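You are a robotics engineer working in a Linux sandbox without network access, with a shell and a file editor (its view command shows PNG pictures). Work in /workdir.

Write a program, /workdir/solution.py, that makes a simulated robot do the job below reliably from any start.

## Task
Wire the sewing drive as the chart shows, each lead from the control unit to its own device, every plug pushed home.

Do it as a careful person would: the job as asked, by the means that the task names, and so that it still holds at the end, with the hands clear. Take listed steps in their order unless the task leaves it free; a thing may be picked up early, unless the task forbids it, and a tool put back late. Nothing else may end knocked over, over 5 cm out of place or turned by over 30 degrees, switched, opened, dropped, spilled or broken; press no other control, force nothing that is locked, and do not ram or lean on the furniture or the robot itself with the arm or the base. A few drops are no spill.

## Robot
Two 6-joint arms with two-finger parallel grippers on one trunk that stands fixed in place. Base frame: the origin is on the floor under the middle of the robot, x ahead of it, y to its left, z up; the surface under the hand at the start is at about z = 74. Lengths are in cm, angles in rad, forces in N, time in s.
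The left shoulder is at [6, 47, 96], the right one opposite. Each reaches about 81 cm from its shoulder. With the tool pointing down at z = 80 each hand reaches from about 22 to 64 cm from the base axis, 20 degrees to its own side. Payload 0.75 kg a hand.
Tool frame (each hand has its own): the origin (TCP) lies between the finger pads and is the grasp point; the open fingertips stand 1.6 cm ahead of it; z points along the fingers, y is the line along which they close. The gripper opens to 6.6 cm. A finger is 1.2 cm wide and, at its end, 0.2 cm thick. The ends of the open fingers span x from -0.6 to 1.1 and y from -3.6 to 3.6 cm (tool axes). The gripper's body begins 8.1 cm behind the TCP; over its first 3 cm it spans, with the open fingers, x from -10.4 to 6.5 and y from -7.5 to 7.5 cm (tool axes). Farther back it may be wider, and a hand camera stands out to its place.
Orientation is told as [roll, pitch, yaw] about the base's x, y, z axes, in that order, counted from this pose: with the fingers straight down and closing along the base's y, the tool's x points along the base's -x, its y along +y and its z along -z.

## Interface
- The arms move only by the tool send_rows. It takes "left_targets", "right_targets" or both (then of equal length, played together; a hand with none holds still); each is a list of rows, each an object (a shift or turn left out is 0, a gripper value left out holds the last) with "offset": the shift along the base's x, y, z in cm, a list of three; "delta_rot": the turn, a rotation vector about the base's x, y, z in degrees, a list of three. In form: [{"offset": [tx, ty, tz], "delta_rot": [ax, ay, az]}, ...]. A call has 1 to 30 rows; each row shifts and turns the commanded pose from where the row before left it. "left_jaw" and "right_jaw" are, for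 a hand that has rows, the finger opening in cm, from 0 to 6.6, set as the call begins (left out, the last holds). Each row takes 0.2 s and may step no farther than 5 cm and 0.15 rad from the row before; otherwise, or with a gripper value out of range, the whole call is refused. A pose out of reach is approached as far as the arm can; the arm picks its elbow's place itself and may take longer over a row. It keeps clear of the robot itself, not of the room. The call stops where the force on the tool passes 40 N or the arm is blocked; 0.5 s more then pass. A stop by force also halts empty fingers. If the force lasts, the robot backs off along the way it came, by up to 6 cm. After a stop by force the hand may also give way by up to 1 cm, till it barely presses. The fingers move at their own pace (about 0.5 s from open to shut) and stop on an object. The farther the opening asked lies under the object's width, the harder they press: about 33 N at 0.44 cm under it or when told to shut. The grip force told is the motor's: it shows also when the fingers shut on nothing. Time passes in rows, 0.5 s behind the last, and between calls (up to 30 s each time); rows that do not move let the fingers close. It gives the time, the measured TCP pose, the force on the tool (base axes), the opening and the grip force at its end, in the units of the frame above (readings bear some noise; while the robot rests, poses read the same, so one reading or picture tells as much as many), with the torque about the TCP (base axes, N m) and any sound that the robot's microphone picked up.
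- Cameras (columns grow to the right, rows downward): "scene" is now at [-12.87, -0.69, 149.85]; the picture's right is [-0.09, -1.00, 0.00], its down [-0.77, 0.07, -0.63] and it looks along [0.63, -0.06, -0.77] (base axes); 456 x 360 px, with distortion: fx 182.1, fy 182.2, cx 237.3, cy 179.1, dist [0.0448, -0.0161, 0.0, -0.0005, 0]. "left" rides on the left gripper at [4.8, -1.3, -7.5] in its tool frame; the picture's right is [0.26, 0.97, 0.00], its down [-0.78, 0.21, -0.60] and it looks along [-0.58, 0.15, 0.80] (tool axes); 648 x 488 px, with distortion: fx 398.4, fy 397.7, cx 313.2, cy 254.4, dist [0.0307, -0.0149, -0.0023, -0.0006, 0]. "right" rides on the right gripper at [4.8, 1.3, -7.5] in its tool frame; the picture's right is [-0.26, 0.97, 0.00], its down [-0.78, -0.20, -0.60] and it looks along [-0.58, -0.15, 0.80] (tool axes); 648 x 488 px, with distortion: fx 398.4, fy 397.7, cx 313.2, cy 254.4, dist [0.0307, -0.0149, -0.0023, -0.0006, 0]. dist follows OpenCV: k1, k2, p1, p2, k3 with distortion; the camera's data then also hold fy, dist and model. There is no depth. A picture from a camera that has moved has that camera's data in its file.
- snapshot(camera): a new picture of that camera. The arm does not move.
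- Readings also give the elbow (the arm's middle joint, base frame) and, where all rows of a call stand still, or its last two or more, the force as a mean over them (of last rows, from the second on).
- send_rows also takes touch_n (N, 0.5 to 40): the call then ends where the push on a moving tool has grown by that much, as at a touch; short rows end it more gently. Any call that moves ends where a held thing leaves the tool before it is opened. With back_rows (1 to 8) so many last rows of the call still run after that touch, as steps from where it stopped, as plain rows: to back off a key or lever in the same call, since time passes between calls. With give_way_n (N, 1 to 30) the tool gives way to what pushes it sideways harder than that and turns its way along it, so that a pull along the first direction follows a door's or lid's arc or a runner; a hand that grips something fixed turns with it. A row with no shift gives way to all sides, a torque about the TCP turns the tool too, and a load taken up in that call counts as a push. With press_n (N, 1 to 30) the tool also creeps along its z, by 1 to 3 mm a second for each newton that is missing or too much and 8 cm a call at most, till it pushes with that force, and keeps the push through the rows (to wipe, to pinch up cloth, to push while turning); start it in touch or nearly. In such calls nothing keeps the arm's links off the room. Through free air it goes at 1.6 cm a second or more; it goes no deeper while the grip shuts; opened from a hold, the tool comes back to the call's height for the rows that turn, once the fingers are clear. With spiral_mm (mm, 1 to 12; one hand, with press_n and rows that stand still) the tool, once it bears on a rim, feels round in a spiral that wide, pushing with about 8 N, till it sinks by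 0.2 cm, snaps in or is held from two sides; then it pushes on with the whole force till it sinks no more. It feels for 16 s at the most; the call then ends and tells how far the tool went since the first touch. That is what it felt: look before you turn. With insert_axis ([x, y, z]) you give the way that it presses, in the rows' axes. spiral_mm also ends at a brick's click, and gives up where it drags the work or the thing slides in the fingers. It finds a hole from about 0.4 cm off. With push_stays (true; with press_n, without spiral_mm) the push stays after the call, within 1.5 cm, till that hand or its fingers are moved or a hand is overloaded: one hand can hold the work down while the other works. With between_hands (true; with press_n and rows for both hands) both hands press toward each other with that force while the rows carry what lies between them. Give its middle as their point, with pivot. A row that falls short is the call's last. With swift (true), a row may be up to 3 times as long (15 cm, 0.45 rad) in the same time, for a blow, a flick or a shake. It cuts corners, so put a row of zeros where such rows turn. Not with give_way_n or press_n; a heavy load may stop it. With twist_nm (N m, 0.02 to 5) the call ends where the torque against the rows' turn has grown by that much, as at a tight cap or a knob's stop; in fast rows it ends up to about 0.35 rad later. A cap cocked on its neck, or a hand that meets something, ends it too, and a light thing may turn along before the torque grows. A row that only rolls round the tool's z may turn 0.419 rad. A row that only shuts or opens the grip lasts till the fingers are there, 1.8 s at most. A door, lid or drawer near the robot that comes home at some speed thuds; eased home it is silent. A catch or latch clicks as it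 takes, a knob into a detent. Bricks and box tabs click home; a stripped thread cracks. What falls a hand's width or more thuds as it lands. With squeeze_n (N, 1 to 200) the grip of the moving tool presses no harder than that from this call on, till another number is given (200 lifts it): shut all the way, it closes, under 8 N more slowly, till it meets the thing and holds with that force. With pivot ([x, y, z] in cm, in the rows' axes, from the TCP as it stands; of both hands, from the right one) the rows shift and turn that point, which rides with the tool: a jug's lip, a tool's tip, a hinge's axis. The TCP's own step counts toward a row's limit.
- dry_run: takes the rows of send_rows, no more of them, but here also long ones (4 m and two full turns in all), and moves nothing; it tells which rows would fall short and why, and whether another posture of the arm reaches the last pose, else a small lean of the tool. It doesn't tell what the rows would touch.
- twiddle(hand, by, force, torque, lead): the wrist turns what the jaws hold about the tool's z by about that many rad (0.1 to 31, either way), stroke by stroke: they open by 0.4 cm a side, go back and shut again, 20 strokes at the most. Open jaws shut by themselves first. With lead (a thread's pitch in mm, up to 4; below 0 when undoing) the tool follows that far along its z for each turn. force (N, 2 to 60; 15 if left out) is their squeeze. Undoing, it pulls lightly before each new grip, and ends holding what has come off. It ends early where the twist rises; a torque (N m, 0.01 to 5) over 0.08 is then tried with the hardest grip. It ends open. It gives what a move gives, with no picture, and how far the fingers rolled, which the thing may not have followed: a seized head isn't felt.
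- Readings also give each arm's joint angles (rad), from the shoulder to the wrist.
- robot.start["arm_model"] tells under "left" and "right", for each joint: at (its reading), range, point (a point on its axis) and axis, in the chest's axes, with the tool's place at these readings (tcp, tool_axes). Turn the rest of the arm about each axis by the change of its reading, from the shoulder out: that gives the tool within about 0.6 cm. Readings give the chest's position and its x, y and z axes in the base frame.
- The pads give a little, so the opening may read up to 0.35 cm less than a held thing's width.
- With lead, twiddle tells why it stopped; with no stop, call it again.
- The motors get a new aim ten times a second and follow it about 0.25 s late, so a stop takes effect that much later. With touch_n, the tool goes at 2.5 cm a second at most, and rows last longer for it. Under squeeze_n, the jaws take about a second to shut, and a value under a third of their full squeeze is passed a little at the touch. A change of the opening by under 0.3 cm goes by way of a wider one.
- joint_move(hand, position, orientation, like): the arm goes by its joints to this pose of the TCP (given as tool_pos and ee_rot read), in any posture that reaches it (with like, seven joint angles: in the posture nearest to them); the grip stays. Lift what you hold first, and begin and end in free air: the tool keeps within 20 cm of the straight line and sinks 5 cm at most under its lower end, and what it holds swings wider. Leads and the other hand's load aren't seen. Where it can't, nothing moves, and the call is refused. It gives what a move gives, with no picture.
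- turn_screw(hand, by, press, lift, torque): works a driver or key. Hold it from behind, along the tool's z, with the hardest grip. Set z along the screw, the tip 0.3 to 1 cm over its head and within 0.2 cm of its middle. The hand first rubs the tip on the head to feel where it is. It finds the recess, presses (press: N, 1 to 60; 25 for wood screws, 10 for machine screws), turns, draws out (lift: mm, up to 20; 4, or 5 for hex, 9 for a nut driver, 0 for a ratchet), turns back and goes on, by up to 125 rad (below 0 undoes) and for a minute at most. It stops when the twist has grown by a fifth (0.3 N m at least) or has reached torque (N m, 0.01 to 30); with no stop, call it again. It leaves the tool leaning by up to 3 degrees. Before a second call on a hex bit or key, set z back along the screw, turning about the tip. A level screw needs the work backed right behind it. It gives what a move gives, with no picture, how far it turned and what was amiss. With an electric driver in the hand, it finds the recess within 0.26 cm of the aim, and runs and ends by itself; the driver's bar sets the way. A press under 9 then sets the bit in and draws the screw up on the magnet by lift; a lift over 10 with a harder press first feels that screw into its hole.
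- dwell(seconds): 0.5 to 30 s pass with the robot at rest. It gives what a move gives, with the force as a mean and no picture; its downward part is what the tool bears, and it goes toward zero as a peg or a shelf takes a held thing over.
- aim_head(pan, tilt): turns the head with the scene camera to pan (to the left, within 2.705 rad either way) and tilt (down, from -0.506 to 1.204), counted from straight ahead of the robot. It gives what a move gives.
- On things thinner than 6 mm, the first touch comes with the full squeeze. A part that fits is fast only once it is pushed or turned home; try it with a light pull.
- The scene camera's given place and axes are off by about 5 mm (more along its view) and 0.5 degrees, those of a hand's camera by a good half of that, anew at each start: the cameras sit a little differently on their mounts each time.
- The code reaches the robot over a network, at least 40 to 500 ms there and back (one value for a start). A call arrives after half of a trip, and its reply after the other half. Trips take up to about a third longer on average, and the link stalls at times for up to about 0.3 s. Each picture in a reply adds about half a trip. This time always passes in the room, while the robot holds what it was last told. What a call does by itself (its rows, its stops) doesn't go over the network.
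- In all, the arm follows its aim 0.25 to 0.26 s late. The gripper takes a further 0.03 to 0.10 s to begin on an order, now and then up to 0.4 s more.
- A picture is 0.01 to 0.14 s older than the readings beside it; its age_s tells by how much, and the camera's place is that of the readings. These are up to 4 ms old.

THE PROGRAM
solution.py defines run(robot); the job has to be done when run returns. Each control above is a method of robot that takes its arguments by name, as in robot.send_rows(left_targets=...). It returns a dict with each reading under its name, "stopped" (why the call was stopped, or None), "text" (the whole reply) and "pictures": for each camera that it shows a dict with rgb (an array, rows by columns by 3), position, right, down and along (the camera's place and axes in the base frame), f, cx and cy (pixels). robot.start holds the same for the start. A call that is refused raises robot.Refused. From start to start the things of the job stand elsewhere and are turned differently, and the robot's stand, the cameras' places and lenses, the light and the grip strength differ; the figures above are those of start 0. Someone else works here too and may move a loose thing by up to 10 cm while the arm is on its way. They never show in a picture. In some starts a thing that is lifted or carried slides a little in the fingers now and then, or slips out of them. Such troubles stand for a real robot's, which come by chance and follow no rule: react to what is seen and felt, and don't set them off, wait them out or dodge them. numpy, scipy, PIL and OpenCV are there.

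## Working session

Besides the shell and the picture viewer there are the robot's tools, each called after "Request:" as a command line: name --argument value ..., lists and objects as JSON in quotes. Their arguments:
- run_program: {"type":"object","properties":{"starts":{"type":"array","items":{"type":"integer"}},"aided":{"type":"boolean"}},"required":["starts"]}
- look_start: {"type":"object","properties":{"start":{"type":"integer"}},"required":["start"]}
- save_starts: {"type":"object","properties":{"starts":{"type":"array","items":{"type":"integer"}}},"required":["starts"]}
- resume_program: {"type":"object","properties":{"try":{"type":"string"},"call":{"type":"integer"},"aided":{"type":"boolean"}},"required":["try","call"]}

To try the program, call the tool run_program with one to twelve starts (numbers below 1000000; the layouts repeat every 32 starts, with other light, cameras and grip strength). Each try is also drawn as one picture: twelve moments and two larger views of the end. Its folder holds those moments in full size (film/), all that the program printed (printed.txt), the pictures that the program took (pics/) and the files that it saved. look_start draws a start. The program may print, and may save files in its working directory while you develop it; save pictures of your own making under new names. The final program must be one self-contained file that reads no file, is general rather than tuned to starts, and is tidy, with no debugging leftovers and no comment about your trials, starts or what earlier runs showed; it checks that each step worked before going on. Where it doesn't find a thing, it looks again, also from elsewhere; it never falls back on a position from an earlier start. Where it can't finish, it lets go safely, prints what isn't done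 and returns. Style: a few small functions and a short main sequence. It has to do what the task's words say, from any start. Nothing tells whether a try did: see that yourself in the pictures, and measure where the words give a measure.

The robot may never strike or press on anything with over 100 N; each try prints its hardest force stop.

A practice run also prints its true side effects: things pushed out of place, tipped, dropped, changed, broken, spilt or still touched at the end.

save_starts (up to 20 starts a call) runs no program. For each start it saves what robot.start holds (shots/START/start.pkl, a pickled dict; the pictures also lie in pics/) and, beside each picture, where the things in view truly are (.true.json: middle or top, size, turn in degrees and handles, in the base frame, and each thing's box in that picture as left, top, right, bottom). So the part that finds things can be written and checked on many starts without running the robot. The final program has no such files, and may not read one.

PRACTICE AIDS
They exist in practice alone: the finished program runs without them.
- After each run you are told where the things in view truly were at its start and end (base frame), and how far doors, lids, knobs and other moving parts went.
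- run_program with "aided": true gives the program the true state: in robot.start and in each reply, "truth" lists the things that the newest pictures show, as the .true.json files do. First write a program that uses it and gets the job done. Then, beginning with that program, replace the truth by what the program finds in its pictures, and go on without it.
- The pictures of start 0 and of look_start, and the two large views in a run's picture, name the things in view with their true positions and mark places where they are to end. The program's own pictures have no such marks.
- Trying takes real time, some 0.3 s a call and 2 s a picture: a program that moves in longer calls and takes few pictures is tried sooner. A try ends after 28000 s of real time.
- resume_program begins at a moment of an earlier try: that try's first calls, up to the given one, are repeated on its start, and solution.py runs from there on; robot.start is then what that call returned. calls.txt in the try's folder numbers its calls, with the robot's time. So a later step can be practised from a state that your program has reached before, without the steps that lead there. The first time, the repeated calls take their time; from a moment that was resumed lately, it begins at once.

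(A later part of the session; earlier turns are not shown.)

```bash
cd /workdir && cat src/f_plan.py
```

```text
# ---------------------------------------------------------------- choosing what to do

# A grasp pinches a plug that far along it; hold is the tool's pose in the plug's upright frame.
# A plain grasp serves for plugging in; crossed tells of a cable over the plug ahead of the fingers.
Grasp = namedtuple("Grasp", "cost arm plug along pitch posture hold opening plain crossed")
Job = namedtuple("Job", "cost grasp socket spot")   # it ends in a socket or at a spot on the table
PITCHES = np.radians([-30, -15, 0, 10, 20, 28, 35, 40])
ALONGS = {-0.1: 0.0, -0.55: 0.3, 0.35: 0.3, -0.95: 1.0, 0.9: 1.5, -2.35: 3.0, 3.0: 3.0}   # with their costs
FINGER_GAP = 0.55
THIN = 0.35   # half the width of a plug's boot or tip
CABLE_LENGTH = 42.0
DETOUR = 7.0   # the cost of putting a plug down on the way
NO_LOAD = np.zeros((0, 3))


def clearance(tool, opening, leads, load=NO_LOAD):
    """The least distance of the hand and its load from what stands on the bench and from plugs that are home."""
    finger = FINGER_POINTS + opening / 2 * Y
    body = apply(tool, HAND)
    points = np.r_[body, apply(tool, np.r_[finger, finger * [1, -1, 1], load])]
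    seated = [((-3.6, y - lead.shape.half_width, SOCKET_Z - 0.7), (0, y + lead.shape.half_width, SOCKET_Z + 0.7))
              for lead in leads.values() for y in lead.home]
    boxes = np.array(FIXTURES + seated, float)
    boxes = boxes[((boxes[:, 0] < points.max(0) + 2) & (boxes[:, 1] > points.min(0) - 2)).all(1)]
    near = points[points[:, 0] > -6, None]
    outside = np.maximum(np.maximum(boxes[:, 0] - near, near - boxes[:, 1]), 0)
    return min(np.sqrt((outside ** 2).sum(-1).min(initial=4.0)), body[:, 2].min() - 1.2, points[:, 2].min() + 0.4)


def pinch(along, pitch, backward, axis_height):
    """The tool's pose in a level plug's frame, its fingers reaching down past the plug's axis."""
    height = 0.17 + 1.65 * np.cos(pitch) + 0.62 * abs(np.sin(pitch)) - axis_height
    return pose(along * X) @ tool_pose((height * np.tan(pitch) * (1 if backward else -1), 0, height), np.pi * backward, pitch)


def standing(plug, shape):
    """A lying plug's half width and the height of its axis."""
    return (shape.half_height, shape.half_width) if on_its_side(plug, shape) else (shape.half_width, shape.half_height)


def ways_to_grasp(arm, plug, table, failed):
    """Grasps on the body, boot or tip; next to the drive also ones with the hand leaning away from it."""
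    shape = table.leads[plug.colour].shape
    half, height = standing(plug.pose, shape)
    frame, (cables, others) = upright(plug.pose), table.crowd(plug)
    tried = [g for g in failed if g.plug.colour == plug.colour and apart(g.plug.pose, plug.pose) < 2.5]
    leans = np.sign(frame[0, 1]) * np.array([0, 0.22, 0.44] if frame[0, 3] > -7 else [0])
    for along, lean in product([a for a in ALONGS if a < BODY_END + shape.tip - 1], leans):
        inner = half if abs(along) < BODY_END else THIN
        reach = height - (inner + FINGER_GAP + 0.1) * abs(np.sin(lean))
        beside = (inner + 0.15, inner + FINGER_GAP + 0.5)
        crossed = covered(cables, frame, (along, BODY_END + shape.tip + 0.5), (0, half + 0.5)) > 0.4
        cost = ALONGS[along] + 6 * covered(cables, frame, (along - 0.85, along + 0.85), beside) + 2 * crossed
        cost += 6 * ramp(plug.score, 0.7, 0.45) + 6 * abs(lean)
        for pitch, backward in product(PITCHES, (False, True)) if reach > 0.3 else ():
            hold = pose(axes=turn(lean * X)) @ pinch(along, pitch, backward, reach)
            room, overhang = arm.room(frame @ hold), 2.2 * np.sin(pitch) * (1 if backward else -1)
            if room > 0.02 and (along > -BODY_END or overhang < 0.1):
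                extra = 12 * covered(others, frame, (along - 0.8 + min(overhang, 0), along + 0.8 + max(overhang, 0)), beside)
                extra += 4 * ramp(room, 0.3, 0) + 1.5 * abs(pitch - 0.4)
                extra += sum(1 + 2 * (g.along == along) + (g.pitch == pitch) + (g.arm is arm) for g in tried)
                plain = not (backward or lean or on_its_side(plug.pose, shape)) and pitch >= 0 and -1 < along < 0.5
                yield Grasp(cost + extra, arm, plug, along, pitch, (arm.name, pitch, backward, lean),
                            hold, 2 * (inner + FINGER_GAP), plain, crossed)


def way_into(arm, lead, y, hold, leads, margin):
    """The cost of seating a plug that is held like this, and the plug's pose at home; None if it can't be done."""
    ways = []
    for roll in np.radians([0, -12, 12, -22, 22, -32, 32] if lead.shape.round else [0]):
        tool = home_pose(y, roll) @ hold
        room = arm.room(np.array([shifted(tool, by) for by in ((0, 0, 0), (-lead.shape.tip - 4.5, 0, 0), (-3, 0, 4))])).min()
        if room > margin - 0.1:
            ways.append((4 * ramp(room, 0.45, 0) + abs(roll), roll))
    for cost, roll in sorted(ways):
        tool = home_pose(y, roll) @ hold
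        if min(clearance(shifted(tool, up * Z), 2 * lead.shape.half_width + 0.6, leads) for up in (0, 3)) > 0.1 + margin:
            return cost, home_pose(y, roll)
    return None


def way_down(arm, spot, hold, sideways, leads):
    """The tool's pose for letting a plug go at a spot, or None; one on its side is let go leaning, to fall flat."""
    frames = [pose(1.2 * Z, turn(lean * X)) for lean in (0.8, -0.8)] if sideways else [pose(0.3 * Z)]
    tools = [spot @ frame @ hold for frame in frames]
    return max([T for T in tools if arm.room(T) > 0.03 and clearance(T, 3, leads) > 0.35], key=arm.room, default=None)


def burial(lead, other, plug):
    """The harm in finishing a lead while another's plug lies within its loop.

    The plug may get covered, and lifting it links the two leads, which is the worse the less slack they have.
    """
    a, b = lead.circuit, other.circuit
    half, middle = abs(a.unit_y - a.device.y) / 2, (a.unit_y + a.device.y) / 2
    depth = np.sqrt(2 * (CABLE_LENGTH / np.pi) ** 2 - half ** 2)
    within = ramp(np.hypot(min(plug.pose[0, 3] + 4, 0) / depth, (plug.pose[1, 3] - middle) / (half + 1)), 1.3, 0.9)
    slack = 2 * CABLE_LENGTH - 2 * half - abs(b.unit_y - b.device.y)
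    return within * (3 + 9 * (a.device.y * b.device.y < 0) * ramp(2 * abs(a.unit_y - b.unit_y) / slack, 0.4, 1))


class Planner:
    """Finds the cheapest next job: a plug straight into a socket, or else to a better spot on the table."""

    def __init__(self, arms, table):
        self.arms, self.table, self.leads = arms, table, table.leads
        self.failed, self.entries = [], {}
        self.in_hand = None   # the lead whose plug was last moved to a better spot

    def next_job(self, plugs):
        self.entries = {}
        delay, closing = self.order_costs()
        best, choices = Job(np.inf, None, None, None), []
        for plug in sorted(plugs, key=lambda p: delay[p.colour]):
            if delay[plug.colour] < best.cost:
                grasps = [g._replace(cost=g.cost + delay[plug.colour])
                          for arm in self.arms for g in ways_to_grasp(arm, plug, self.table, self.failed)]
                choices.append(sorted(grasps, key=lambda g: g.cost))
                best = self.direct_job(choices[-1], closing[plug.colour], best)
        for grasps in choices:
            best = self.staging_job(grasps, best)
        return best if best.grasp else None

    def order_costs(self):
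        """For each lead, the cost of taking it next, and the further cost of finishing it now."""
        leads = [lead for lead in self.leads.values() if lead.empty_sockets()]
        harm = {(a, b): sum(burial(a, b, plug) for plug in self.table.loose(b)) for a, b in permutations(leads, 2)}
        orders = {order: sum(harm[pair] for pair in combinations(order, 2)) for order in permutations(leads)}
        delay = {a.colour: min(cost for order, cost in orders.items() if order[0] is a)
                 + 3 * (not a.home) + 4 * (a is not self.in_hand) for a in leads}
        return delay, {a.colour: 0.5 * len(a.home) * sum(harm[a, b] for b in leads if b is not a) for a in leads}

    def fits(self, grasp):
        return clearance(upright(grasp.plug.pose) @ grasp.hold, grasp.opening, self.leads) > (0.35 if grasp.plain else 0.2)

    def entry_cost(self, arm, plug, y, along, pitch):
        lead, key = self.leads[plug.colour], (arm.name, y, along, pitch)
        if key not in self.entries:
            way = way_into(arm, lead, y, pinch(along, pitch, False, lead.shape.half_height), self.leads, 0.15)
            self.entries[key] = way[0] if way else np.inf
        return self.entries[key] + 0.3 * self.dragging(home_pose(y), plug)

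    def other_end(self, plug):
        """Where the cable of this plug comes from, if that is known."""
        lead = self.leads[plug.colour]
        ends = [p.pose for p in self.table.loose(lead) if p is not plug] + [shifted(home_pose(y), -5 * X) for y in lead.home]
        return (ends + [plug.pose @ pose(-15 * X)])[0][:3, 3]

    def dragging(self, places, plug):
        """How far the lead's other end would be pulled along with this plug at these places."""
        return np.maximum(np.linalg.norm(places[..., :3, 3] - self.other_end(plug), axis=-1) - CABLE_LENGTH + 5, 0)

    def direct_job(self, grasps, closing, best):
        for g in grasps:
            for y in self.leads[g.plug.colour].empty_sockets() if g.plain and g.cost + closing < best.cost else ():
                cost = g.cost + closing + self.entry_cost(g.arm, g.plug, y, g.along, g.pitch)
                if cost < best.cost and self.fits(g):
                    best = Job(cost, g, y, None)
        return best

    def spots_for(self, plug):
        """Level poses on the table, and what each costs as a stop on this plug's way to a socket."""
        lead, middle = self.leads[plug.colour], self.arms[0].base()[1, 3]
        headings = np.array([pose(axes=turn(yaw * Z)) for yaw in np.arange(12) * np.pi / 6])
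        spots = np.array([pose((x, middle + y, lead.shape.half_height)) @ headings
                          for x, y in product(np.arange(-21, -8, 1.5), np.arange(-24, 24.1, 2))])
        onward = np.full(spots.shape[:2], 20.0)
        for arm, y, pitch in product(self.arms, lead.empty_sockets(), PITCHES[2:]):
            room = arm.room(spots @ pinch(-0.1, pitch, False, lead.shape.half_height))
            cost = self.entry_cost(arm, plug, y, -0.1, pitch) + 4 * ramp(room, 0.35, 0.05) + 1.5 * abs(pitch - 0.4)
            onward = np.minimum(onward, np.where(room > 0.05, cost, 20))
        cost = 0.6 * onward + 0.2 * np.roll(onward, 1, axis=1) + 0.2 * np.roll(onward, -1, axis=1)
        crowd = cv2.dilate(np.maximum(*self.table.crowd(plug)), np.ones((3, 3), np.uint8))
        cost += covered(crowd, spots, (-2.2, 2 + lead.shape.tip), (0.2, 1), 0.4) + covered(crowd, spots, (-1.8, 1.8), (1, 2.6), 0.4)
        cost += (1 + 3 * len(lead.home)) * self.dragging(spots, plug)
        cost += np.maximum(TABLE_EDGE_X + 6 - spots[..., 0, 3] - (BODY_END + lead.shape.tip) * spots[..., 0, 0], 0)
        cost += 0.03 * np.linalg.norm(spots[..., :3, 3] - plug.pose[:3, 3], axis=-1)
        cost += 1.5 * (1 - (spots[..., :3, 0] * unit(spots[..., :3, 3] - self.other_end(plug))).sum(-1))
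        return spots.reshape(-1, 4, 4), cost.ravel()

    def staging_job(self, grasps, best):
        postures = {}
        for g in grasps:
            if g.cost + DETOUR < best.cost and g.posture not in postures and self.fits(g):
                postures[g.posture] = g
        if postures:
            shape = self.leads[grasps[0].plug.colour].shape
            spots, spot_costs = self.spots_for(grasps[0].plug)
        for g in postures.values():
            costs = g.cost + DETOUR + spot_costs + 30 * ramp(g.arm.room(spots @ g.hold), 0.15, 0.03)
            for k in np.argsort(costs)[:60]:
                if costs[k] < best.cost and way_down(g.arm, spots[k], g.hold, on_its_side(g.plug.pose, shape), self.leads) is not None:
                    best = Job(costs[k], g, None, spots[k])
        return best
```

```bash
cd /workdir && cat src/g_work.py
```

```text
# ---------------------------------------------------------------- getting about and looking

# Poses for first looks at the drive, for the left arm: x, y, z and yaw, pitch, roll in degrees.
FIRST_LOOKS = [(-23, 12, 17, -28, 8, 0), (-25, 10, 21, -15, 20, 0), (-13, 13, 9, -25, 20, 0),
               (-16, 17, 14, 40, 10, 10), (-10, 30, 9, 0, 5, -10), (-16, 38, 16, -55, 0, 0)]
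CARRY_HEIGHT = 8.0


class Workplace:
    def __init__(self, robot):
        self.arms = [Arm(robot, name) for name in ("left", "right")]
        self.leads, self.parked = {}, set()
        self.table = Table(self.leads)
        self.planner = Planner(self.arms, self.table)
        self.chart_votes = np.zeros((len(CIRCUITS), len(COLOURS)))
        self.ajar = None   # a plug that sticks in its socket but is not home

    def travel(self, arm, goal, opening=None, load=NO_LOAD):
        """Takes the hand to goal, with the other hand out of the way."""
        for other in self.arms:
            if other is not arm:
                self.park(other)
        self.parked.discard(arm)
        self.route(arm, goal, opening, load)

    def route(self, arm, goal, opening=None, load=NO_LOAD):
        """Goes up, across and down, by the first route that is clear."""
        start, routes, stride = arm.tool(), [], 2.5 if len(load) else 4.0
        width = arm.opening if opening is None else opening
        floor = min(0.8, *[clearance(T, width, self.leads, load) for T in (start, goal)]) - 0.15
        for back, height in product((0, 5, 10), (CARRY_HEIGHT, CARRY_HEIGHT + 3, CARRY_HEIGHT + 8)):
            up, over = [shifted(T, max(0, height - T[2, 3]) * Z) for T in (start, goal)]
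            away, back_in = [shifted(T, -min(back, max(0, T[0, 3] + 22)) * X) for T in (up, over)]
            path = line(start, up, 2) + line(up, away, stride) + arm.swing(away, back_in, stride)
            path += line(back_in, over, stride) + line(over, goal, 1.5)
            path = [T for T, before in zip(path, [start] + path) if np.abs(gap(T, before)).max() > 1e-3] or [goal]
            worst = min(min(clearance(T, width, self.leads, load) for T in path) - floor, 3 * (arm.room(np.array(path)).min() + 0.1))
            routes.append((worst, path))
            if worst > 0:
                break
        note('      route', len(routes), max(r[0] for r in routes)) if len(routes) > 8 else None
        arm.follow(max(routes, key=lambda r: r[0])[1], opening=opening)

    def park(self, arm):
        if arm not in self.parked:
            self.route(arm, tool_pose((-22, arm.base()[1, 3] + 44 * arm.side, 22)))
            self.parked.add(arm)

    def get_bearings(self, arm):
        """Calibrates an arm on the drive and the chart, and reads the chart on the way."""
        for x, y, z, yaw, pitch, roll in FIRST_LOOKS * 2:
            if len(arm.sightings) >= len(FIRST_LOOKS):
                return
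            goal = tool_pose((x, y * arm.side, z), *np.radians([yaw * arm.side, pitch, roll * arm.side]))
            if not arm.sightings:
                goal[:3, 3] = min(x, -22), goal[1, 3], max(z, 17)
            while arm.room(goal) < 0.1 and abs(goal[1, 3]) < 45:
                goal = shifted(goal, (-0.5, 2 * arm.side, 0))
            self.travel(arm, goal)
            view = arm.look()
            if view.located and view.shares:
                self.read_chart(view)
        if len(arm.sightings) < 3:
            raise Trouble(f"the {arm.name} camera does not find the drive")

    def read_chart(self, view):
        points = apply(CHART, [[(0, u + du, v + dv) for u, du, dv in product(CHART_PLUGS, (-0.6, 0, 0.6), (-0.3, 0.3))]
                               for v in CHART_ROWS])
        pixels, shown = view.project(points)
        self.chart_votes += np.array([(view.sample(view.shares[c], pixels) * shown).sum(1) for c in COLOURS]).T

    def assign_leads(self):
        rows, columns = linear_sum_assignment(-self.chart_votes)
        note('chart', self.chart_votes[rows, columns], [COLOURS[c] for c in columns])
        if (self.chart_votes[rows, columns] > 3).sum() < len(CIRCUITS) - 1:
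            raise Trouble("the chart cannot be read")
        self.leads.update({COLOURS[c]: Lead(COLOURS[c], CIRCUITS[r]) for r, c in zip(rows, columns)})

    def look_down(self, place, height=18.0, yaw=0.0, rather=None):
        """A picture of a place from as steeply above as an arm can get; None if neither gets there."""
        def awkwardness(option):
            arm, pitch, aside = option
            return pitch + 0.04 * aside + 0.3 * (arm is not (rather or self.arms[int(place[1] < arm.base()[1, 3])]))

        for arm, pitch, aside in sorted(product(self.arms, np.radians([-22, -12, 0, 12]), (0, 4, 8, 14)), key=awkwardness):
            goal = tool_pose((0, 0, height), yaw, pitch)
            camera = goal @ arm.mount()
            ray = camera[:3, 2] - 0.12 * camera[:3, 1]
            goal = shifted(goal, np.r_[place[:2], 0] - camera[:3, 3] + ray * camera[2, 3] / ray[2] + aside * arm.side * Y)
            if arm.room(goal) > 0.03 and clearance(goal, OPEN, self.leads) > 1:
                self.travel(arm, goal, OPEN)
                return arm.look()
        return None

    def look_at_table(self, place, height=18.0, yaw=0.0, rather=None):
        view = self.look_down(place, height, yaw, rather)
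        if view:
            self.table.update(view)

    def search(self, leads, near):
        """Looks over the table, from near outward and then from closer, till these leads' plugs are accounted for."""
        middle = self.arms[0].base()[1, 3]
        high = [((-13, middle + y), 21, 0) for y in (-44, -27, -9, 9, 27, 44)]
        low = [((x, y), 13, yaw) for y in np.arange(-48, 49, 12) for x, yaw in ((-6, 0), (-20, 0.6 * np.sign(y)))]
        for stations in (high, low):
            for place, height, yaw in sorted(stations, key=lambda s: np.linalg.norm(np.subtract(s[0], near[:2]))):
                missing = [lead for lead in leads if len(self.table.loose(lead)) < len(lead.empty_sockets())]
                if any(stations is high or self.table.shows_cable(lead, place) for lead in missing):
                    self.look_at_table(place, height, yaw)

    def choose_job(self):
        """The next job, for a plug and a spot that have been seen since anything was last moved."""
        if self.ajar:
            plug, self.ajar = self.ajar, None
            return self.planner.next_job([plug])
        job, searched = None, False
        for _ in range(10):
            job = self.planner.next_job(self.table.plugs)
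            if job is None:
                if searched:
                    break
                self.table.plugs, searched = [], True
                self.search(self.leads.values(), self.arms[0].tool()[:3, 3])
            elif not self.table.is_fresh(job.grasp.plug):
                plug = job.grasp.plug
                self.look_at_table(plug.pose[:3, 3], rather=job.grasp.arm)
                self.table.forget(plug)
                self.search([self.leads[plug.colour]], plug.pose[:3, 3])
            elif job.spot is not None and covered(self.table.seen, job.spot, (-2, 2), (0, 2)) < 8 and not searched:
                self.look_at_table(job.spot[:3, 3], rather=job.grasp.arm)
            else:
                break
        return job

    def inspect(self, lead, y, view, snapped=True):
        """Notes whether a socket's plug is home, part of the way in or missing; in doubt it looks again."""
        home, shape, found = home_pose(y), lead.shape, None
        for yaw in (None, 0.0, 0.5 * np.sign(y + 0.1)):
            view = view if yaw is None else self.look_down((-3, y), 14, yaw)
            if view and view.project(apply(home, shape.body))[1].mean() > 0.5:
                seen = fit_plug(view, lead.colour, shape, home, (1.0, 0.08, 0.08, 0.3 if shape.round else 0.05, 0.05, 0.05),
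                                [(-out, 0, 0, 0, 0, 0) for out in np.arange(0, shape.tip, 0.6)])
                note('home fit', lead.colour, y, seen.score, gap(seen.pose, home) * [1, 1, 1, 57, 57, 57])
                if seen.score > 0.4 and np.linalg.norm(gap(seen.pose, home)[1:3]) < 0.5:
                    found = seen
                    if snapped and seen.pose[0, 3] > home[0, 3] - 0.3:
                        lead.home.add(y)
                        return view
        lead.home.discard(y)
        self.ajar = found
        return view

    def all_still_home(self):
        view = None
        for y, lead in sorted((y, lead) for lead in self.leads.values() for y in lead.home):
            view = self.inspect(lead, y, view)
            if self.undone():
                return False
        return True

    def undone(self):
        return [f"the {lead.colour} lead is not in the {lead.place_name(y)}"
                for lead in self.leads.values() for y in lead.empty_sockets()]


# ---------------------------------------------------------------- handling a plug

SLIDES = [(x, 0, z, 0, pitch, 0) for x, z, pitch in
          [(0.6, 0, 0), (-0.6, 0, 0), (0, -0.5, 0), (0, 0.5, 0), (0, 0, 0.3), (0, 0, -0.3), (-1.2, 0, 0), (1.2, 0, 0)]]
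# Shifts along y and z with which a socket is tried.
AIMS = [(0, 0), (0, 0), (0, 0.17), (0, -0.17), (0.17, 0), (-0.17, 0)]


class Errand:
    """One job under way. hold is the tool's pose in the frame of the plug between the fingers."""

    def __init__(self, place, job):
        self.place, self.job, self.arm = place, job, job.grasp.arm
        self.lead = place.leads[job.grasp.plug.colour]
        self.colour, self.shape = self.lead.colour, self.lead.shape
        self.hold = job.grasp.hold
        self.sideways = on_its_side(job.grasp.plug.pose, self.shape)
        self.refuge = None   # a spot where the plug can be laid down again
        self.left_in_socket = self.job.grasp.plug.pose[2, 3] > SOCKET_Z - 0.7

    def plug(self):
        return self.arm.tool() @ inverse(self.hold)

    def in_socket(self):
        tip = apply(self.plug(), (BODY_END + self.shape.tip) * X)
        return tip[0] > -0.4 and abs(tip[2] - SOCKET_Z) < 1

    def pick_up(self):
        arm, plug, shape = self.arm, self.job.grasp.plug, self.shape
        self.place.travel(arm, shifted(upright(plug.pose) @ self.hold, 2.8 * Z), self.job.grasp.opening)
        seen = fit_plug(arm.look(), self.colour, shape, plug.pose, (0.4, 0.4, 0.12, 0.08, 0.05, 0.15),
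                        [(0,) * 6, (0.6, 0, 0, 0, 0, 0), (-0.6, 0, 0, 0, 0, 0)])
        note('hover fit', seen.score, gap(seen.pose, plug.pose) * [1, 1, 1, 57, 57, 57], truth_gap(seen))
        if seen.score < 0.35:
            raise Trouble(f"the {self.colour} plug is no longer where it was seen")
        frame = upright(seen.pose)
        frame[2, 3] = max(standing(plug.pose, shape)[1], frame[2, 3] - 0.15)
        goal = frame @ self.hold
        arm.go(shifted(goal, 1.3 * Z))
        arm.glide(shifted(goal, 1.3 * Z), goal, 0.45)
        note('down', gap(arm.tool(), goal) * [1, 1, 1, 57, 57, 57])
        arm.grip(0)
        note('width', arm.opening)
        on_body = abs(self.job.grasp.along) < BODY_END
        if not any(-0.4 < arm.opening - 2 * size < 0.15 for size in ((shape.half_width, shape.half_height) if on_body else (THIN,))):
            raise Trouble(f"the fingers did not close on the {self.colour} plug alone")
        if on_body and not shape.round:
            self.sideways = arm.opening < shape.half_width + shape.half_height
        reached = inverse(frame) @ arm.tool()
        self.hold = nudged(reached, -gap(reached, self.hold) * [0, 1, 0, 1, 0, 1])

    def draw_out(self):
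        """Slides the plug back out of a socket, or from under a cable that crosses it."""
        arm, stuck = self.arm, self.in_socket()
        length = BODY_END + self.shape.tip - self.job.grasp.along + 2.5
        for distance in (length, length - 2) if stuck or self.job.grasp.crossed else ():
            goal = shifted(arm.tool(), 0.4 * (not stuck) * Z - distance * self.plug()[:3, 0])
            if arm.room(goal) > -0.02 and clearance(goal, arm.opening, self.place.leads) > 0.2:
                arm.go(goal, 0.8)
                break
        self.refuge = upright(self.plug())
        self.refuge[:3, 3] = np.clip(self.refuge[0, 3], -22, -7), self.refuge[1, 3], self.shape.half_height

    def check_hold(self):
        """Sees how the plug sits between the fingers now."""
        view, expected = self.arm.look(), self.plug()
        seen = fit_plug(view, self.colour, self.shape, expected, (0.15, 0.06, 0.1, 0.02, 0.05, 0.02))
        if seen.score < 0.7 or apart(seen.pose, expected) > 0.25:
            slid = fit_plug(view, self.colour, self.shape, expected, (0.8, 0.06, 0.6, 0.02, 0.3, 0.02), [(0,) * 6] + SLIDES)
            seen = slid if slid.score > seen.score + 0.05 else seen
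        note('hold fit', view.located, seen.score, gap(inverse(expected) @ seen.pose, np.eye(4)) * [1, 1, 1, 57, 57, 57], truth_gap(seen), self.arm.opening)
        if seen.score < 0.3:
            raise Trouble(f"the {self.colour} plug is not seen between the fingers")
        self.hold = inverse(seen.pose) @ self.arm.tool()

    def carry(self, tool):
        self.place.travel(self.arm, tool, load=apply(inverse(self.hold), np.concatenate(whole(self.shape))))
        if not self.arm.holds():
            raise Trouble(f"the {self.colour} plug has slipped out of the fingers")

    def let_go(self):
        """Opens just enough, then draws the fingers away along themselves and upward."""
        arm, opening = self.arm, min(OPEN, max(self.arm.opening, 1.3) + 1.0)
        self.left_in_socket = self.in_socket() or (self.left_in_socket and self.refuge is None)
        for _ in range(3):
            arm.grip(opening)
            if arm.opening > opening - 0.25:
                break
        tool = arm.tool()
        arm.go(shifted(tool, 1.5 * Z - 3 * tool[:3, 2]), 1.0)

    def put_down(self, spot):
        hold = self.job.grasp.hold
        ways = [way_down(self.arm, spot, hold, sideways, self.place.leads) for sideways in (self.sideways, False)]
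        goal = next((tool for tool in ways if tool is not None), shifted(spot @ hold, 0.5 * Z))
        self.carry(shifted(goal, 1.5 * Z))
        self.arm.go(goal, 0.8)
        self.let_go()

    def entry(self):
        way = way_into(self.arm, self.lead, self.job.socket, self.hold, self.place.leads, 0.0)
        if way is None:
            raise Trouble(f"the {self.colour} plug sits too awkwardly in the fingers")
        return way[1]

    def seat(self):
        """Brings the plug to its socket and pushes it home."""
        def before(distance):
            return shifted(home, -(self.shape.tip + distance) * X) @ self.hold

        arm, home = self.arm, self.entry()
        arm.snapped = False
        self.carry(shifted(before(4.5), 3 * Z))
        self.check_hold()
        for dy, dz in AIMS:
            home = shifted(self.entry(), (0, dy, dz))
            arm.go(before(4.2))
            arm.go(before(2.2), 0.7)
            self.check_hold()
            arm.follow([before(1.7)], learning=0.7)
            arm.glide(before(1.7), before(0.2), 0.3)
            note('at rim', gap(arm.tool(), before(0.2)) * [1, 1, 1, 57, 57, 57], 'room', arm.room(arm.tool()), arm.force)
            if self.push_home(home):
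                return self.let_go()
            arm.go(before(1.5), 0.7)
        raise Trouble(f"the {self.colour} plug does not go into the {self.lead.place_name(self.job.socket)}")

    def push_home(self, home):
        """Pushes in, harder only while the plug rests and the way that the socket guides it; true once it has snapped in."""
        def to_go():
            return home[0, 3] - self.plug()[0, 3]

        aim, force, stopped = home, 1.0, None
        while not (self.arm.snapped or stopped) and force < (8 if to_go() > self.shape.tip - 0.2 else 20):
            left, stride = to_go(), 0.55 if force < 3 else 0.35 if force < 8 else 0.2
            if left < self.shape.tip - 0.5:
                aim = nudged(aim, 0.5 * gap(self.plug(), aim) * [0, 1, 1, 1, 1, 1])
            stopped = self.arm.push(shifted(aim, -max(left - stride, -0.1) * X) @ self.hold, force)
            note('  push', force, gap(self.plug(), home) * [1, 1, 1, 57, 57, 57], self.arm.force, stopped, self.arm.snapped)
            force += 3 * (left - to_go() < 0.4 * stride or to_go() < -0.1)
        self.arm.relax()
        return self.arm.snapped

    def give_up(self):
        """Lays down what the hand may still hold, and lifts the hand away."""
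        self.arm.relax()
        if self.arm.holds() and self.refuge is not None and not self.in_socket():
            try:
                return self.put_down(self.refuge)
            except Trouble as trouble:
                print(trouble)
        self.let_go()


# ---------------------------------------------------------------- the job

def carry_out(place, job):
    errand, table, plug = Errand(place, job), place.table, job.grasp.plug
    note('JOB', errand.arm.name, plug.colour, 'cost %.1f grasp %.1f' % (job.cost, job.grasp.cost), job.grasp.along, 'pitch %d' % np.degrees(job.grasp.pitch), 'back' * job.grasp.posture[2], 'lean %.1f' % job.grasp.posture[3], 'crossed' * int(job.grasp.crossed), 'side' * int(errand.sideways), 'from', brief(plug.pose), 'to', job.socket if job.spot is None else brief(job.spot))
    place.planner.in_hand = None if job.spot is None else errand.lead
    table.forget(plug)
    table.disturb()
    try:
        errand.pick_up()
        errand.draw_out()
        if job.spot is None and not errand.sideways:
            errand.seat()
        else:
            errand.put_down(errand.refuge if job.spot is None else job.spot)
    except Trouble as trouble:
        print(trouble)
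        note('TROUBLE', trouble)
        place.planner.failed.append(job.grasp)
        errand.give_up()
    hand = errand.arm.tool()[:3, 3]
    if errand.refuge is not None:
        table.cables[plug.colour][:] = False
    if job.socket is not None and errand.left_in_socket:
        place.inspect(errand.lead, job.socket, errand.arm.look(), errand.arm.snapped)
    note('HOME', plug.colour, job.socket) if job.socket in errand.lead.home else None
    if job.socket not in errand.lead.home and not place.ajar:
        place.look_at_table(hand)
        place.search([errand.lead], hand)


def wire_all(place):
    for _ in range(40):
        try:
            if not place.undone() and place.all_still_home():
                return
            job = place.choose_job()
            if job is None:
                return
            carry_out(place, job)
        except Trouble as trouble:
            print(trouble)
            note('TROUBLE outside', trouble)


def run(robot):
    cv2.setNumThreads(1)
    place = Workplace(robot)
    try:
        for arm in place.arms:
            place.get_bearings(arm)
        place.assign_leads()
        place.search(place.leads.values(), place.arms[1].tool()[:3, 3])
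        wire_all(place)
        for arm in place.arms:
            place.park(arm)
    except Trouble as trouble:
        print(trouble)
    print("\n".join(place.undone()) or ("all plugs are home" if place.leads else "nothing is wired"))
```

```bash
cd /workdir && cat devrun.py devtools.py ed.py ev.sh rng.sh pushes.py shots.py; cat solution.py; nproc; free -g
```

```text
"""dev wrapper: logging, shots, checkpoints"""
from devtools import *
import devtools,os,traceback,gzip
ORIG={0:(48,-7),1:(48,3),2:(53,3),4:(53,8)}
def make(robot,n=0):
    L=load_lib();robot=Spy(robot,n);t0=time.time();st={'o':None,'arm':None}
    L.note=lambda *a: log(robot.n,*[('%.2f'%x if isinstance(x,(float,np.floating)) else x) for x in a])
    L.brief=lambda T:'(%.1f %.1f %.1f yaw %d)'%(*T[:3,3],np.degrees(np.arctan2(T[1,0],T[0,0])))
    def origin():
        for t in robot.truth or []:
            if t['name']=='wiring chart': st['o']=(np.array(t['centre']),np.radians(t['yaw']+90))
        if st['o'] is None: return None
        c,y=st['o'];return L.pose(c*[1,1,0]+74*L.Z,L.turn(y*L.Z))@L.pose((-17.4,4.5,0))
    def truth_gap(p):
        B=origin()
        if B is None: return ''
        tip={'yellow':3,'green':3,'white':.95,'red':.9,'blue':1.3}[p.colour]
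        c=[L.inverse(B)@L.pose(t['centre'],L.turn(np.radians(t['yaw']+90)*L.Z)@L.turn(np.radians(t['tilt']-90)*L.Y))@L.pose(((1-tip)/2,0,0)) for t in robot.truth if t['name']==p.colour+' plug']
        if not c: return 'no truth'
        T=min(c,key=lambda T:L.apart(T,p.pose));D=L.inverse(T)@p.pose
        return 'vs truth %s pitch %.1f yaw %.1f'%(D[:3,3],-np.degrees(D[2,0]),np.degrees(D[1,0]))
    L.truth_gap=truth_gap
    look=L.Arm.look;os.makedirs('shots',exist_ok=True)
    def look2(a,*k,**kw):
        c0=a.camera_model(a.q)[0];v=look(a,*k,**kw);origin()
        log(robot.n,'   look',a.name,v.located,L.brief(a.tool()),'jump',(L.gap(v.camera,c0)*[1,1,1,57,57,57]),'rt %d'%(time.time()-t0))
        pickle.dump(dict(n=robot.n,name=a.name,pic={**robot.pic,'rgb':cv2.imencode('.png',robot.pic['rgb'])[1]},camera=v.camera,mount=a.mount(),tool=a.tool(),opening=a.opening,truth=robot.truth,q=a.q,wood=a.wood,bench=origin()),open('shots/%04d.pkl'%robot.n,'wb'))
        return v
    L.Arm.look=look2
    choose=L.Workplace.choose_job
    def choose2(p):
        pickle.dump(p,gzip.open('ck_%d.pkl'%robot.n,'wb',1));log(robot.n,'CHECKPOINT cpu %d'%time.process_time())
        j=choose(p);log(robot.n,'   plugs',[(q.colour[0],L.brief(q.pose),round(float(q.score),2)) for q in p.table.plugs]);return j
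    L.Workplace.choose_job=choose2
    return L,robot
def run(robot):
    L,robot=make(robot)
    try: L.run(robot)
    except Exception: log(traceback.format_exc());raise
def resume(robot,run_,n):
    L,robot=make(robot,n)
    p=pickle.load(gzip.open('/workdir/runs/%s/ck_%d.pkl'%(run_,n),'rb'))
    for a in p.arms: a.robot=robot
    return L,robot,p
import sys,pickle,numpy as np,cv2,time
np.set_printoptions(precision=2,suppress=True,linewidth=220)
def load_lib(parts='abcdefgh'):
    import glob,types
    m=types.ModuleType('lib');sys.modules['lib']=m
    src=''.join(open(f).read() for f in sorted(glob.glob('/workdir/src/*.py')) if f.split('/')[-1][0] in parts)
    import os
    if not os.path.exists('/tmp/lib_all.py') or open('/tmp/lib_all.py').read()!=src: open('/tmp/lib_all.py','w').write(src)
    exec(compile(src,'/tmp/lib_all.py','exec'),m.__dict__);return m
class Spy:
    """records calls and the newest truth"""
    def __init__(s,robot,n=0): s.r=robot;s.start=robot.start;s.Refused=robot.Refused;s.n=n;s.truth=robot.start.get('truth');s.pic=None
    def __getattr__(s,k):
        if k.startswith('__'): raise AttributeError(k)
        def f(**a):
            s.n+=1;r=getattr(s.r,k)(**a)
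            if r.get('truth'): s.truth=r['truth']
            if r.get('pictures'): s.pic=list(r['pictures'].values())[0]
            return r
        return f
    def __reduce__(s): return (int,(s.n,))
_out=None
def log(*a):
    global _out
    if _out is None: _out=open('out.txt','w')
    print(*a,file=_out,flush=True)
def true_plugs(truth,o,name):
    out=[]
    for t in truth or []:
        if t['name']==name+' plug': out.append((np.array(t['centre'])-o,np.radians(t['yaw']+90),t['tilt']))
    return out
shots=[]
def install(L,robot):
    import atexit
    def look(a,tag='',name=None):
        c0=a.camera_model(a.q)[0];v=a.look()
        log(robot.n,a.name,'LOOK',tag,v.located,'room %.2f'%a.room(a.tool()),'jump',L.gap(v.camera,c0)*[1,1,1,57,57,57],[ (t['centre'],t['yaw'],t['tilt']) for t in robot.truth or [] if t['name']==str(name)+' plug'])
        shots.append(dict(name=a.name,pic=robot.pic,camera=v.camera,mount=a.mount(),tool=a.tool(),opening=a.opening,truth=robot.truth,tag=tag,q=a.q))
        pickle.dump(shots,open('shots.pkl','wb'));return v
    def st(a,goal,tag=''):
        log(robot.n,tag,'t',a.reply['t'],'miss',L.gap(a.tool(),goal)*[1,1,1,57,57,57],'lead',L.gap(a.command,a.forward(a.q))[:3],'F',a.force,'w',a.opening,a.reply['stopped'],[l for l in a.reply['text'].split('\n') if not l.startswith(('left','right','chest','t:'))])
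    return look,st
def sub(f,a,b):
    f='/workdir/src/'+f if '/' not in f else f
    s=open(f).read();assert s.count(a)==1,(f,a,s.count(a));open(f,'w').write(s.replace(a,b))
#!/bin/bash
grep -E "JOB|TROUBLE|HOME|route|Trace|Error" runs/$1*/out.txt | cut -c1-${2:-170}
#!/bin/bash
awk -v a=$2 -v b=$3 '$1>=a && $1<=b' runs/$1*/out.txt | cut -c1-${4:-170}
import re,sys,glob,numpy as np
np.set_printoptions(precision=2,suppress=True,linewidth=200)
rows=[]
for f in sorted(sum([glob.glob(f'/workdir/runs/{a}*/out.txt') for a in sys.argv[2:]],[])):
    job=None;cur=None
    for l in open(f):
        v=[np.array(x.split(),float) for x in re.findall(r'\[([-0-9. e+]+)\]',l)]
        if ' JOB ' in l: w=l.split();job=(w[2],w[3],w[-1],w[w.index('pitch')+1])
        elif 'at rim' in l: cur=dict(run=f.split('/')[-2],n=l.split()[0],job=job,room=l.split('room')[1].split()[0],base=v[1],p=[]);rows.append(cur)
        elif '  push' in l: cur['p'].append((float(l.split()[2]),v[0],v[1],'stopped' in l,l.strip().endswith('True')))
for r in sorted(rows,key=lambda r:(r['job'][1],r['job'][2],r['job'][0])):
    if not re.match(sys.argv[1],r['job'][1]) or not r['p']: continue
    p=r['p'];k=max(range(len(p)),key=lambda i:np.linalg.norm(p[i][2]))
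    print(r['run'],'%4s'%r['n'],'%5s %6s %6s p%2s'%r['job'],'room',r['room'],'base',r['base'].round(),'max',p[k][2].round(),'n',len(p),'f',p[-1][0],'end',p[-1][1],'STOP'*p[-1][3],'snap'*p[-1][4])
"""shots.py run 'sel' cols scale : sel = list of call numbers or lo-hi"""
from devtools import *
from grid import grid
import glob,os
def folder(r): return sorted(glob.glob('/workdir/runs/*/'),key=os.path.getmtime)[-1] if r=='.' else glob.glob('/workdir/runs/'+r+'*/')[0]
def shot(d,n):
    s=pickle.load(open(d+'shots/%04d.pkl'%n,'rb'));s['pic']['rgb']=cv2.imdecode(s['pic']['rgb'],1);return s
def numbers(d,sel):
    al=[int(os.path.basename(f)[:4]) for f in sorted(glob.glob(d+'shots/*.pkl'))];out=[]
    for p in sel.split(','):
        lo,hi=(p.split('-')*2)[:2];out+=[n for n in al if int(lo)<=n<=int(hi)]
    return out
if __name__=='__main__':
    d=folder(sys.argv[1]);ims=[]
    for n in numbers(d,sys.argv[2]):
        s=shot(d,n);im=s['pic']['rgb'][::-1,::-1,::-1].copy();cv2.putText(im,'%d %s'%(n,s['name'][0]),(5,35),0,1.2,(255,255,0),2);ims.append(im)
    grid(ims,int(sys.argv[3]),'/workdir/v/a.png',flip=False,scale=float(sys.argv[4]))
import os
os.environ['OPENBLAS_NUM_THREADS']='1'
import sys; sys.path.insert(0,'/workdir')
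from devrun import *
def run(robot):
    L,robot=make(robot);p=L.Workplace(robot)
    for a in p.arms: p.get_bearings(a)
    p.assign_leads();p.search(p.leads.values(),p.arms[1].tool()[:3,3])
    colour='yellow' if 'start3' in os.getcwd() else 'green'
    L.DETOUR=30
    rec=[];send=L.Arm.send
    def send2(a,c,opening=None):
        r=send(a,c,opening);T,pts,ax=a.forward(a.q,True)
        J=np.c_[np.cross(ax,T[:3,3]-pts),ax];tau=J@np.r_[a.force,100*np.array(a.reply[a.name+'_moment'])]
        rec.append((robot.n,a.backward(a.command)-a.q,tau,a.q.copy(),a.force.copy(),r,a.lead.copy()));pickle.dump(rec,open('rec.pkl','wb'));return r
    L.Arm.send=send2
    def drive(s,home,sign,stride,f0):
        a=s.arm;force=f0;base=None;a.snapped=False
        for k in range(28):
            P=s.plug();left=home[0,3]-P[0,3]
            if a.snapped and sign>0 or (sign<0 and left>2.0): break
            stopped=a.push(L.shifted(a.tool(),sign*stride*L.X),sign*force)
            moved=sign*(s.plug()[0,3]-P[0,3])
            L.note('  drive',force,L.gap(s.plug(),home)*[1,1,1,57,57,57],a.force,stopped,a.snapped)
            if stopped: force-=4
            elif moved<0.08: force+=2
        a.relax()
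    def push_home(s,home):
        a=s.arm
        for k in range(3): a.push(L.shifted(home,(-2.5+0.55*k)*L.X)@s.hold,1);L.note('  in',L.gap(s.plug(),home)*[1,1,1,57,57,57],a.force)
        lead,way=a.lead.copy(),a.way.copy()
        for stride in (0.0,0.1,0.2):
            log('STRIDE',stride);a.lead,a.way=lead.copy(),way.copy()
            drive(s,home,1,stride,8);a.look();log([t['centre'] for t in robot.truth if t['name']==colour+' plug'])
            log('PULL');a.lead,a.way=lead-way*L.DEAD_BANDS,-way
            drive(s,home,-1,0.1,8);s.check_hold()
        raise SystemExit
    L.Errand.push_home=push_home
    try: L.carry_out(p,p.planner.next_job(p.table.loose(p.leads[colour])))
    except SystemExit: pass
2
               total        used        free      shared  buff/cache   available
Mem:               3           0           3           0           0           3
Swap:              0           0           0
```

```bash
cd /workdir && ls runs | tail -30; ls runs/015_start5 runs/015_start5/film; ls start0/pics; ls shots | head -30
```

```text
004_start0
004_start1
004_start2
004_start4
005_start1
006_start2
007_start2
008_start2
009_start2
010_start2
011_start2
012_start2
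013_start2
014_start0
014_start1
014_start2
014_start3
015_start0
015_start1
015_start3
015_start4
015_start5
015_start6
015_start7
015_start8
016_start4
017_start5
018_start3
018_start5
018_start8
runs/015_start5:
calls.txt
ck_1014.pkl
ck_1100.pkl
ck_1119.pkl
ck_120.pkl
ck_152.pkl
ck_168.pkl
ck_285.pkl
ck_314.pkl
ck_39.pkl
ck_400.pkl
ck_416.pkl
ck_432.pkl
ck_448.pkl
ck_503.pkl
ck_528.pkl
ck_564.pkl
ck_613.pkl
ck_643.pkl
ck_686.pkl
ck_755.pkl
ck_771.pkl
ck_814.pkl
ck_86.pkl
ck_894.pkl
ck_895.pkl
ck_896.pkl
ck_897.pkl
ck_898.pkl
ck_899.pkl
ck_900.pkl
ck_901.pkl
ck_902.pkl
ck_956.pkl
ck_972.pkl
film
film.png
out.txt
pics
printed.txt
shots
solution.py

runs/015_start5/film:
00_0s.png
01_54s.png
02_90s.png
03_152s.png
04_248s.png
05_349s.png
06_537s.png
07_709s.png
08_874s.png
09_1078s.png
10_1260s.png
11_1478s.png
000_left.json
000_left.png
000_right.json
000_right.png
000_scene.json
000_scene.png
0
1
10
11
12
13
14
15
2
3
4
5
6
7
8
9
```

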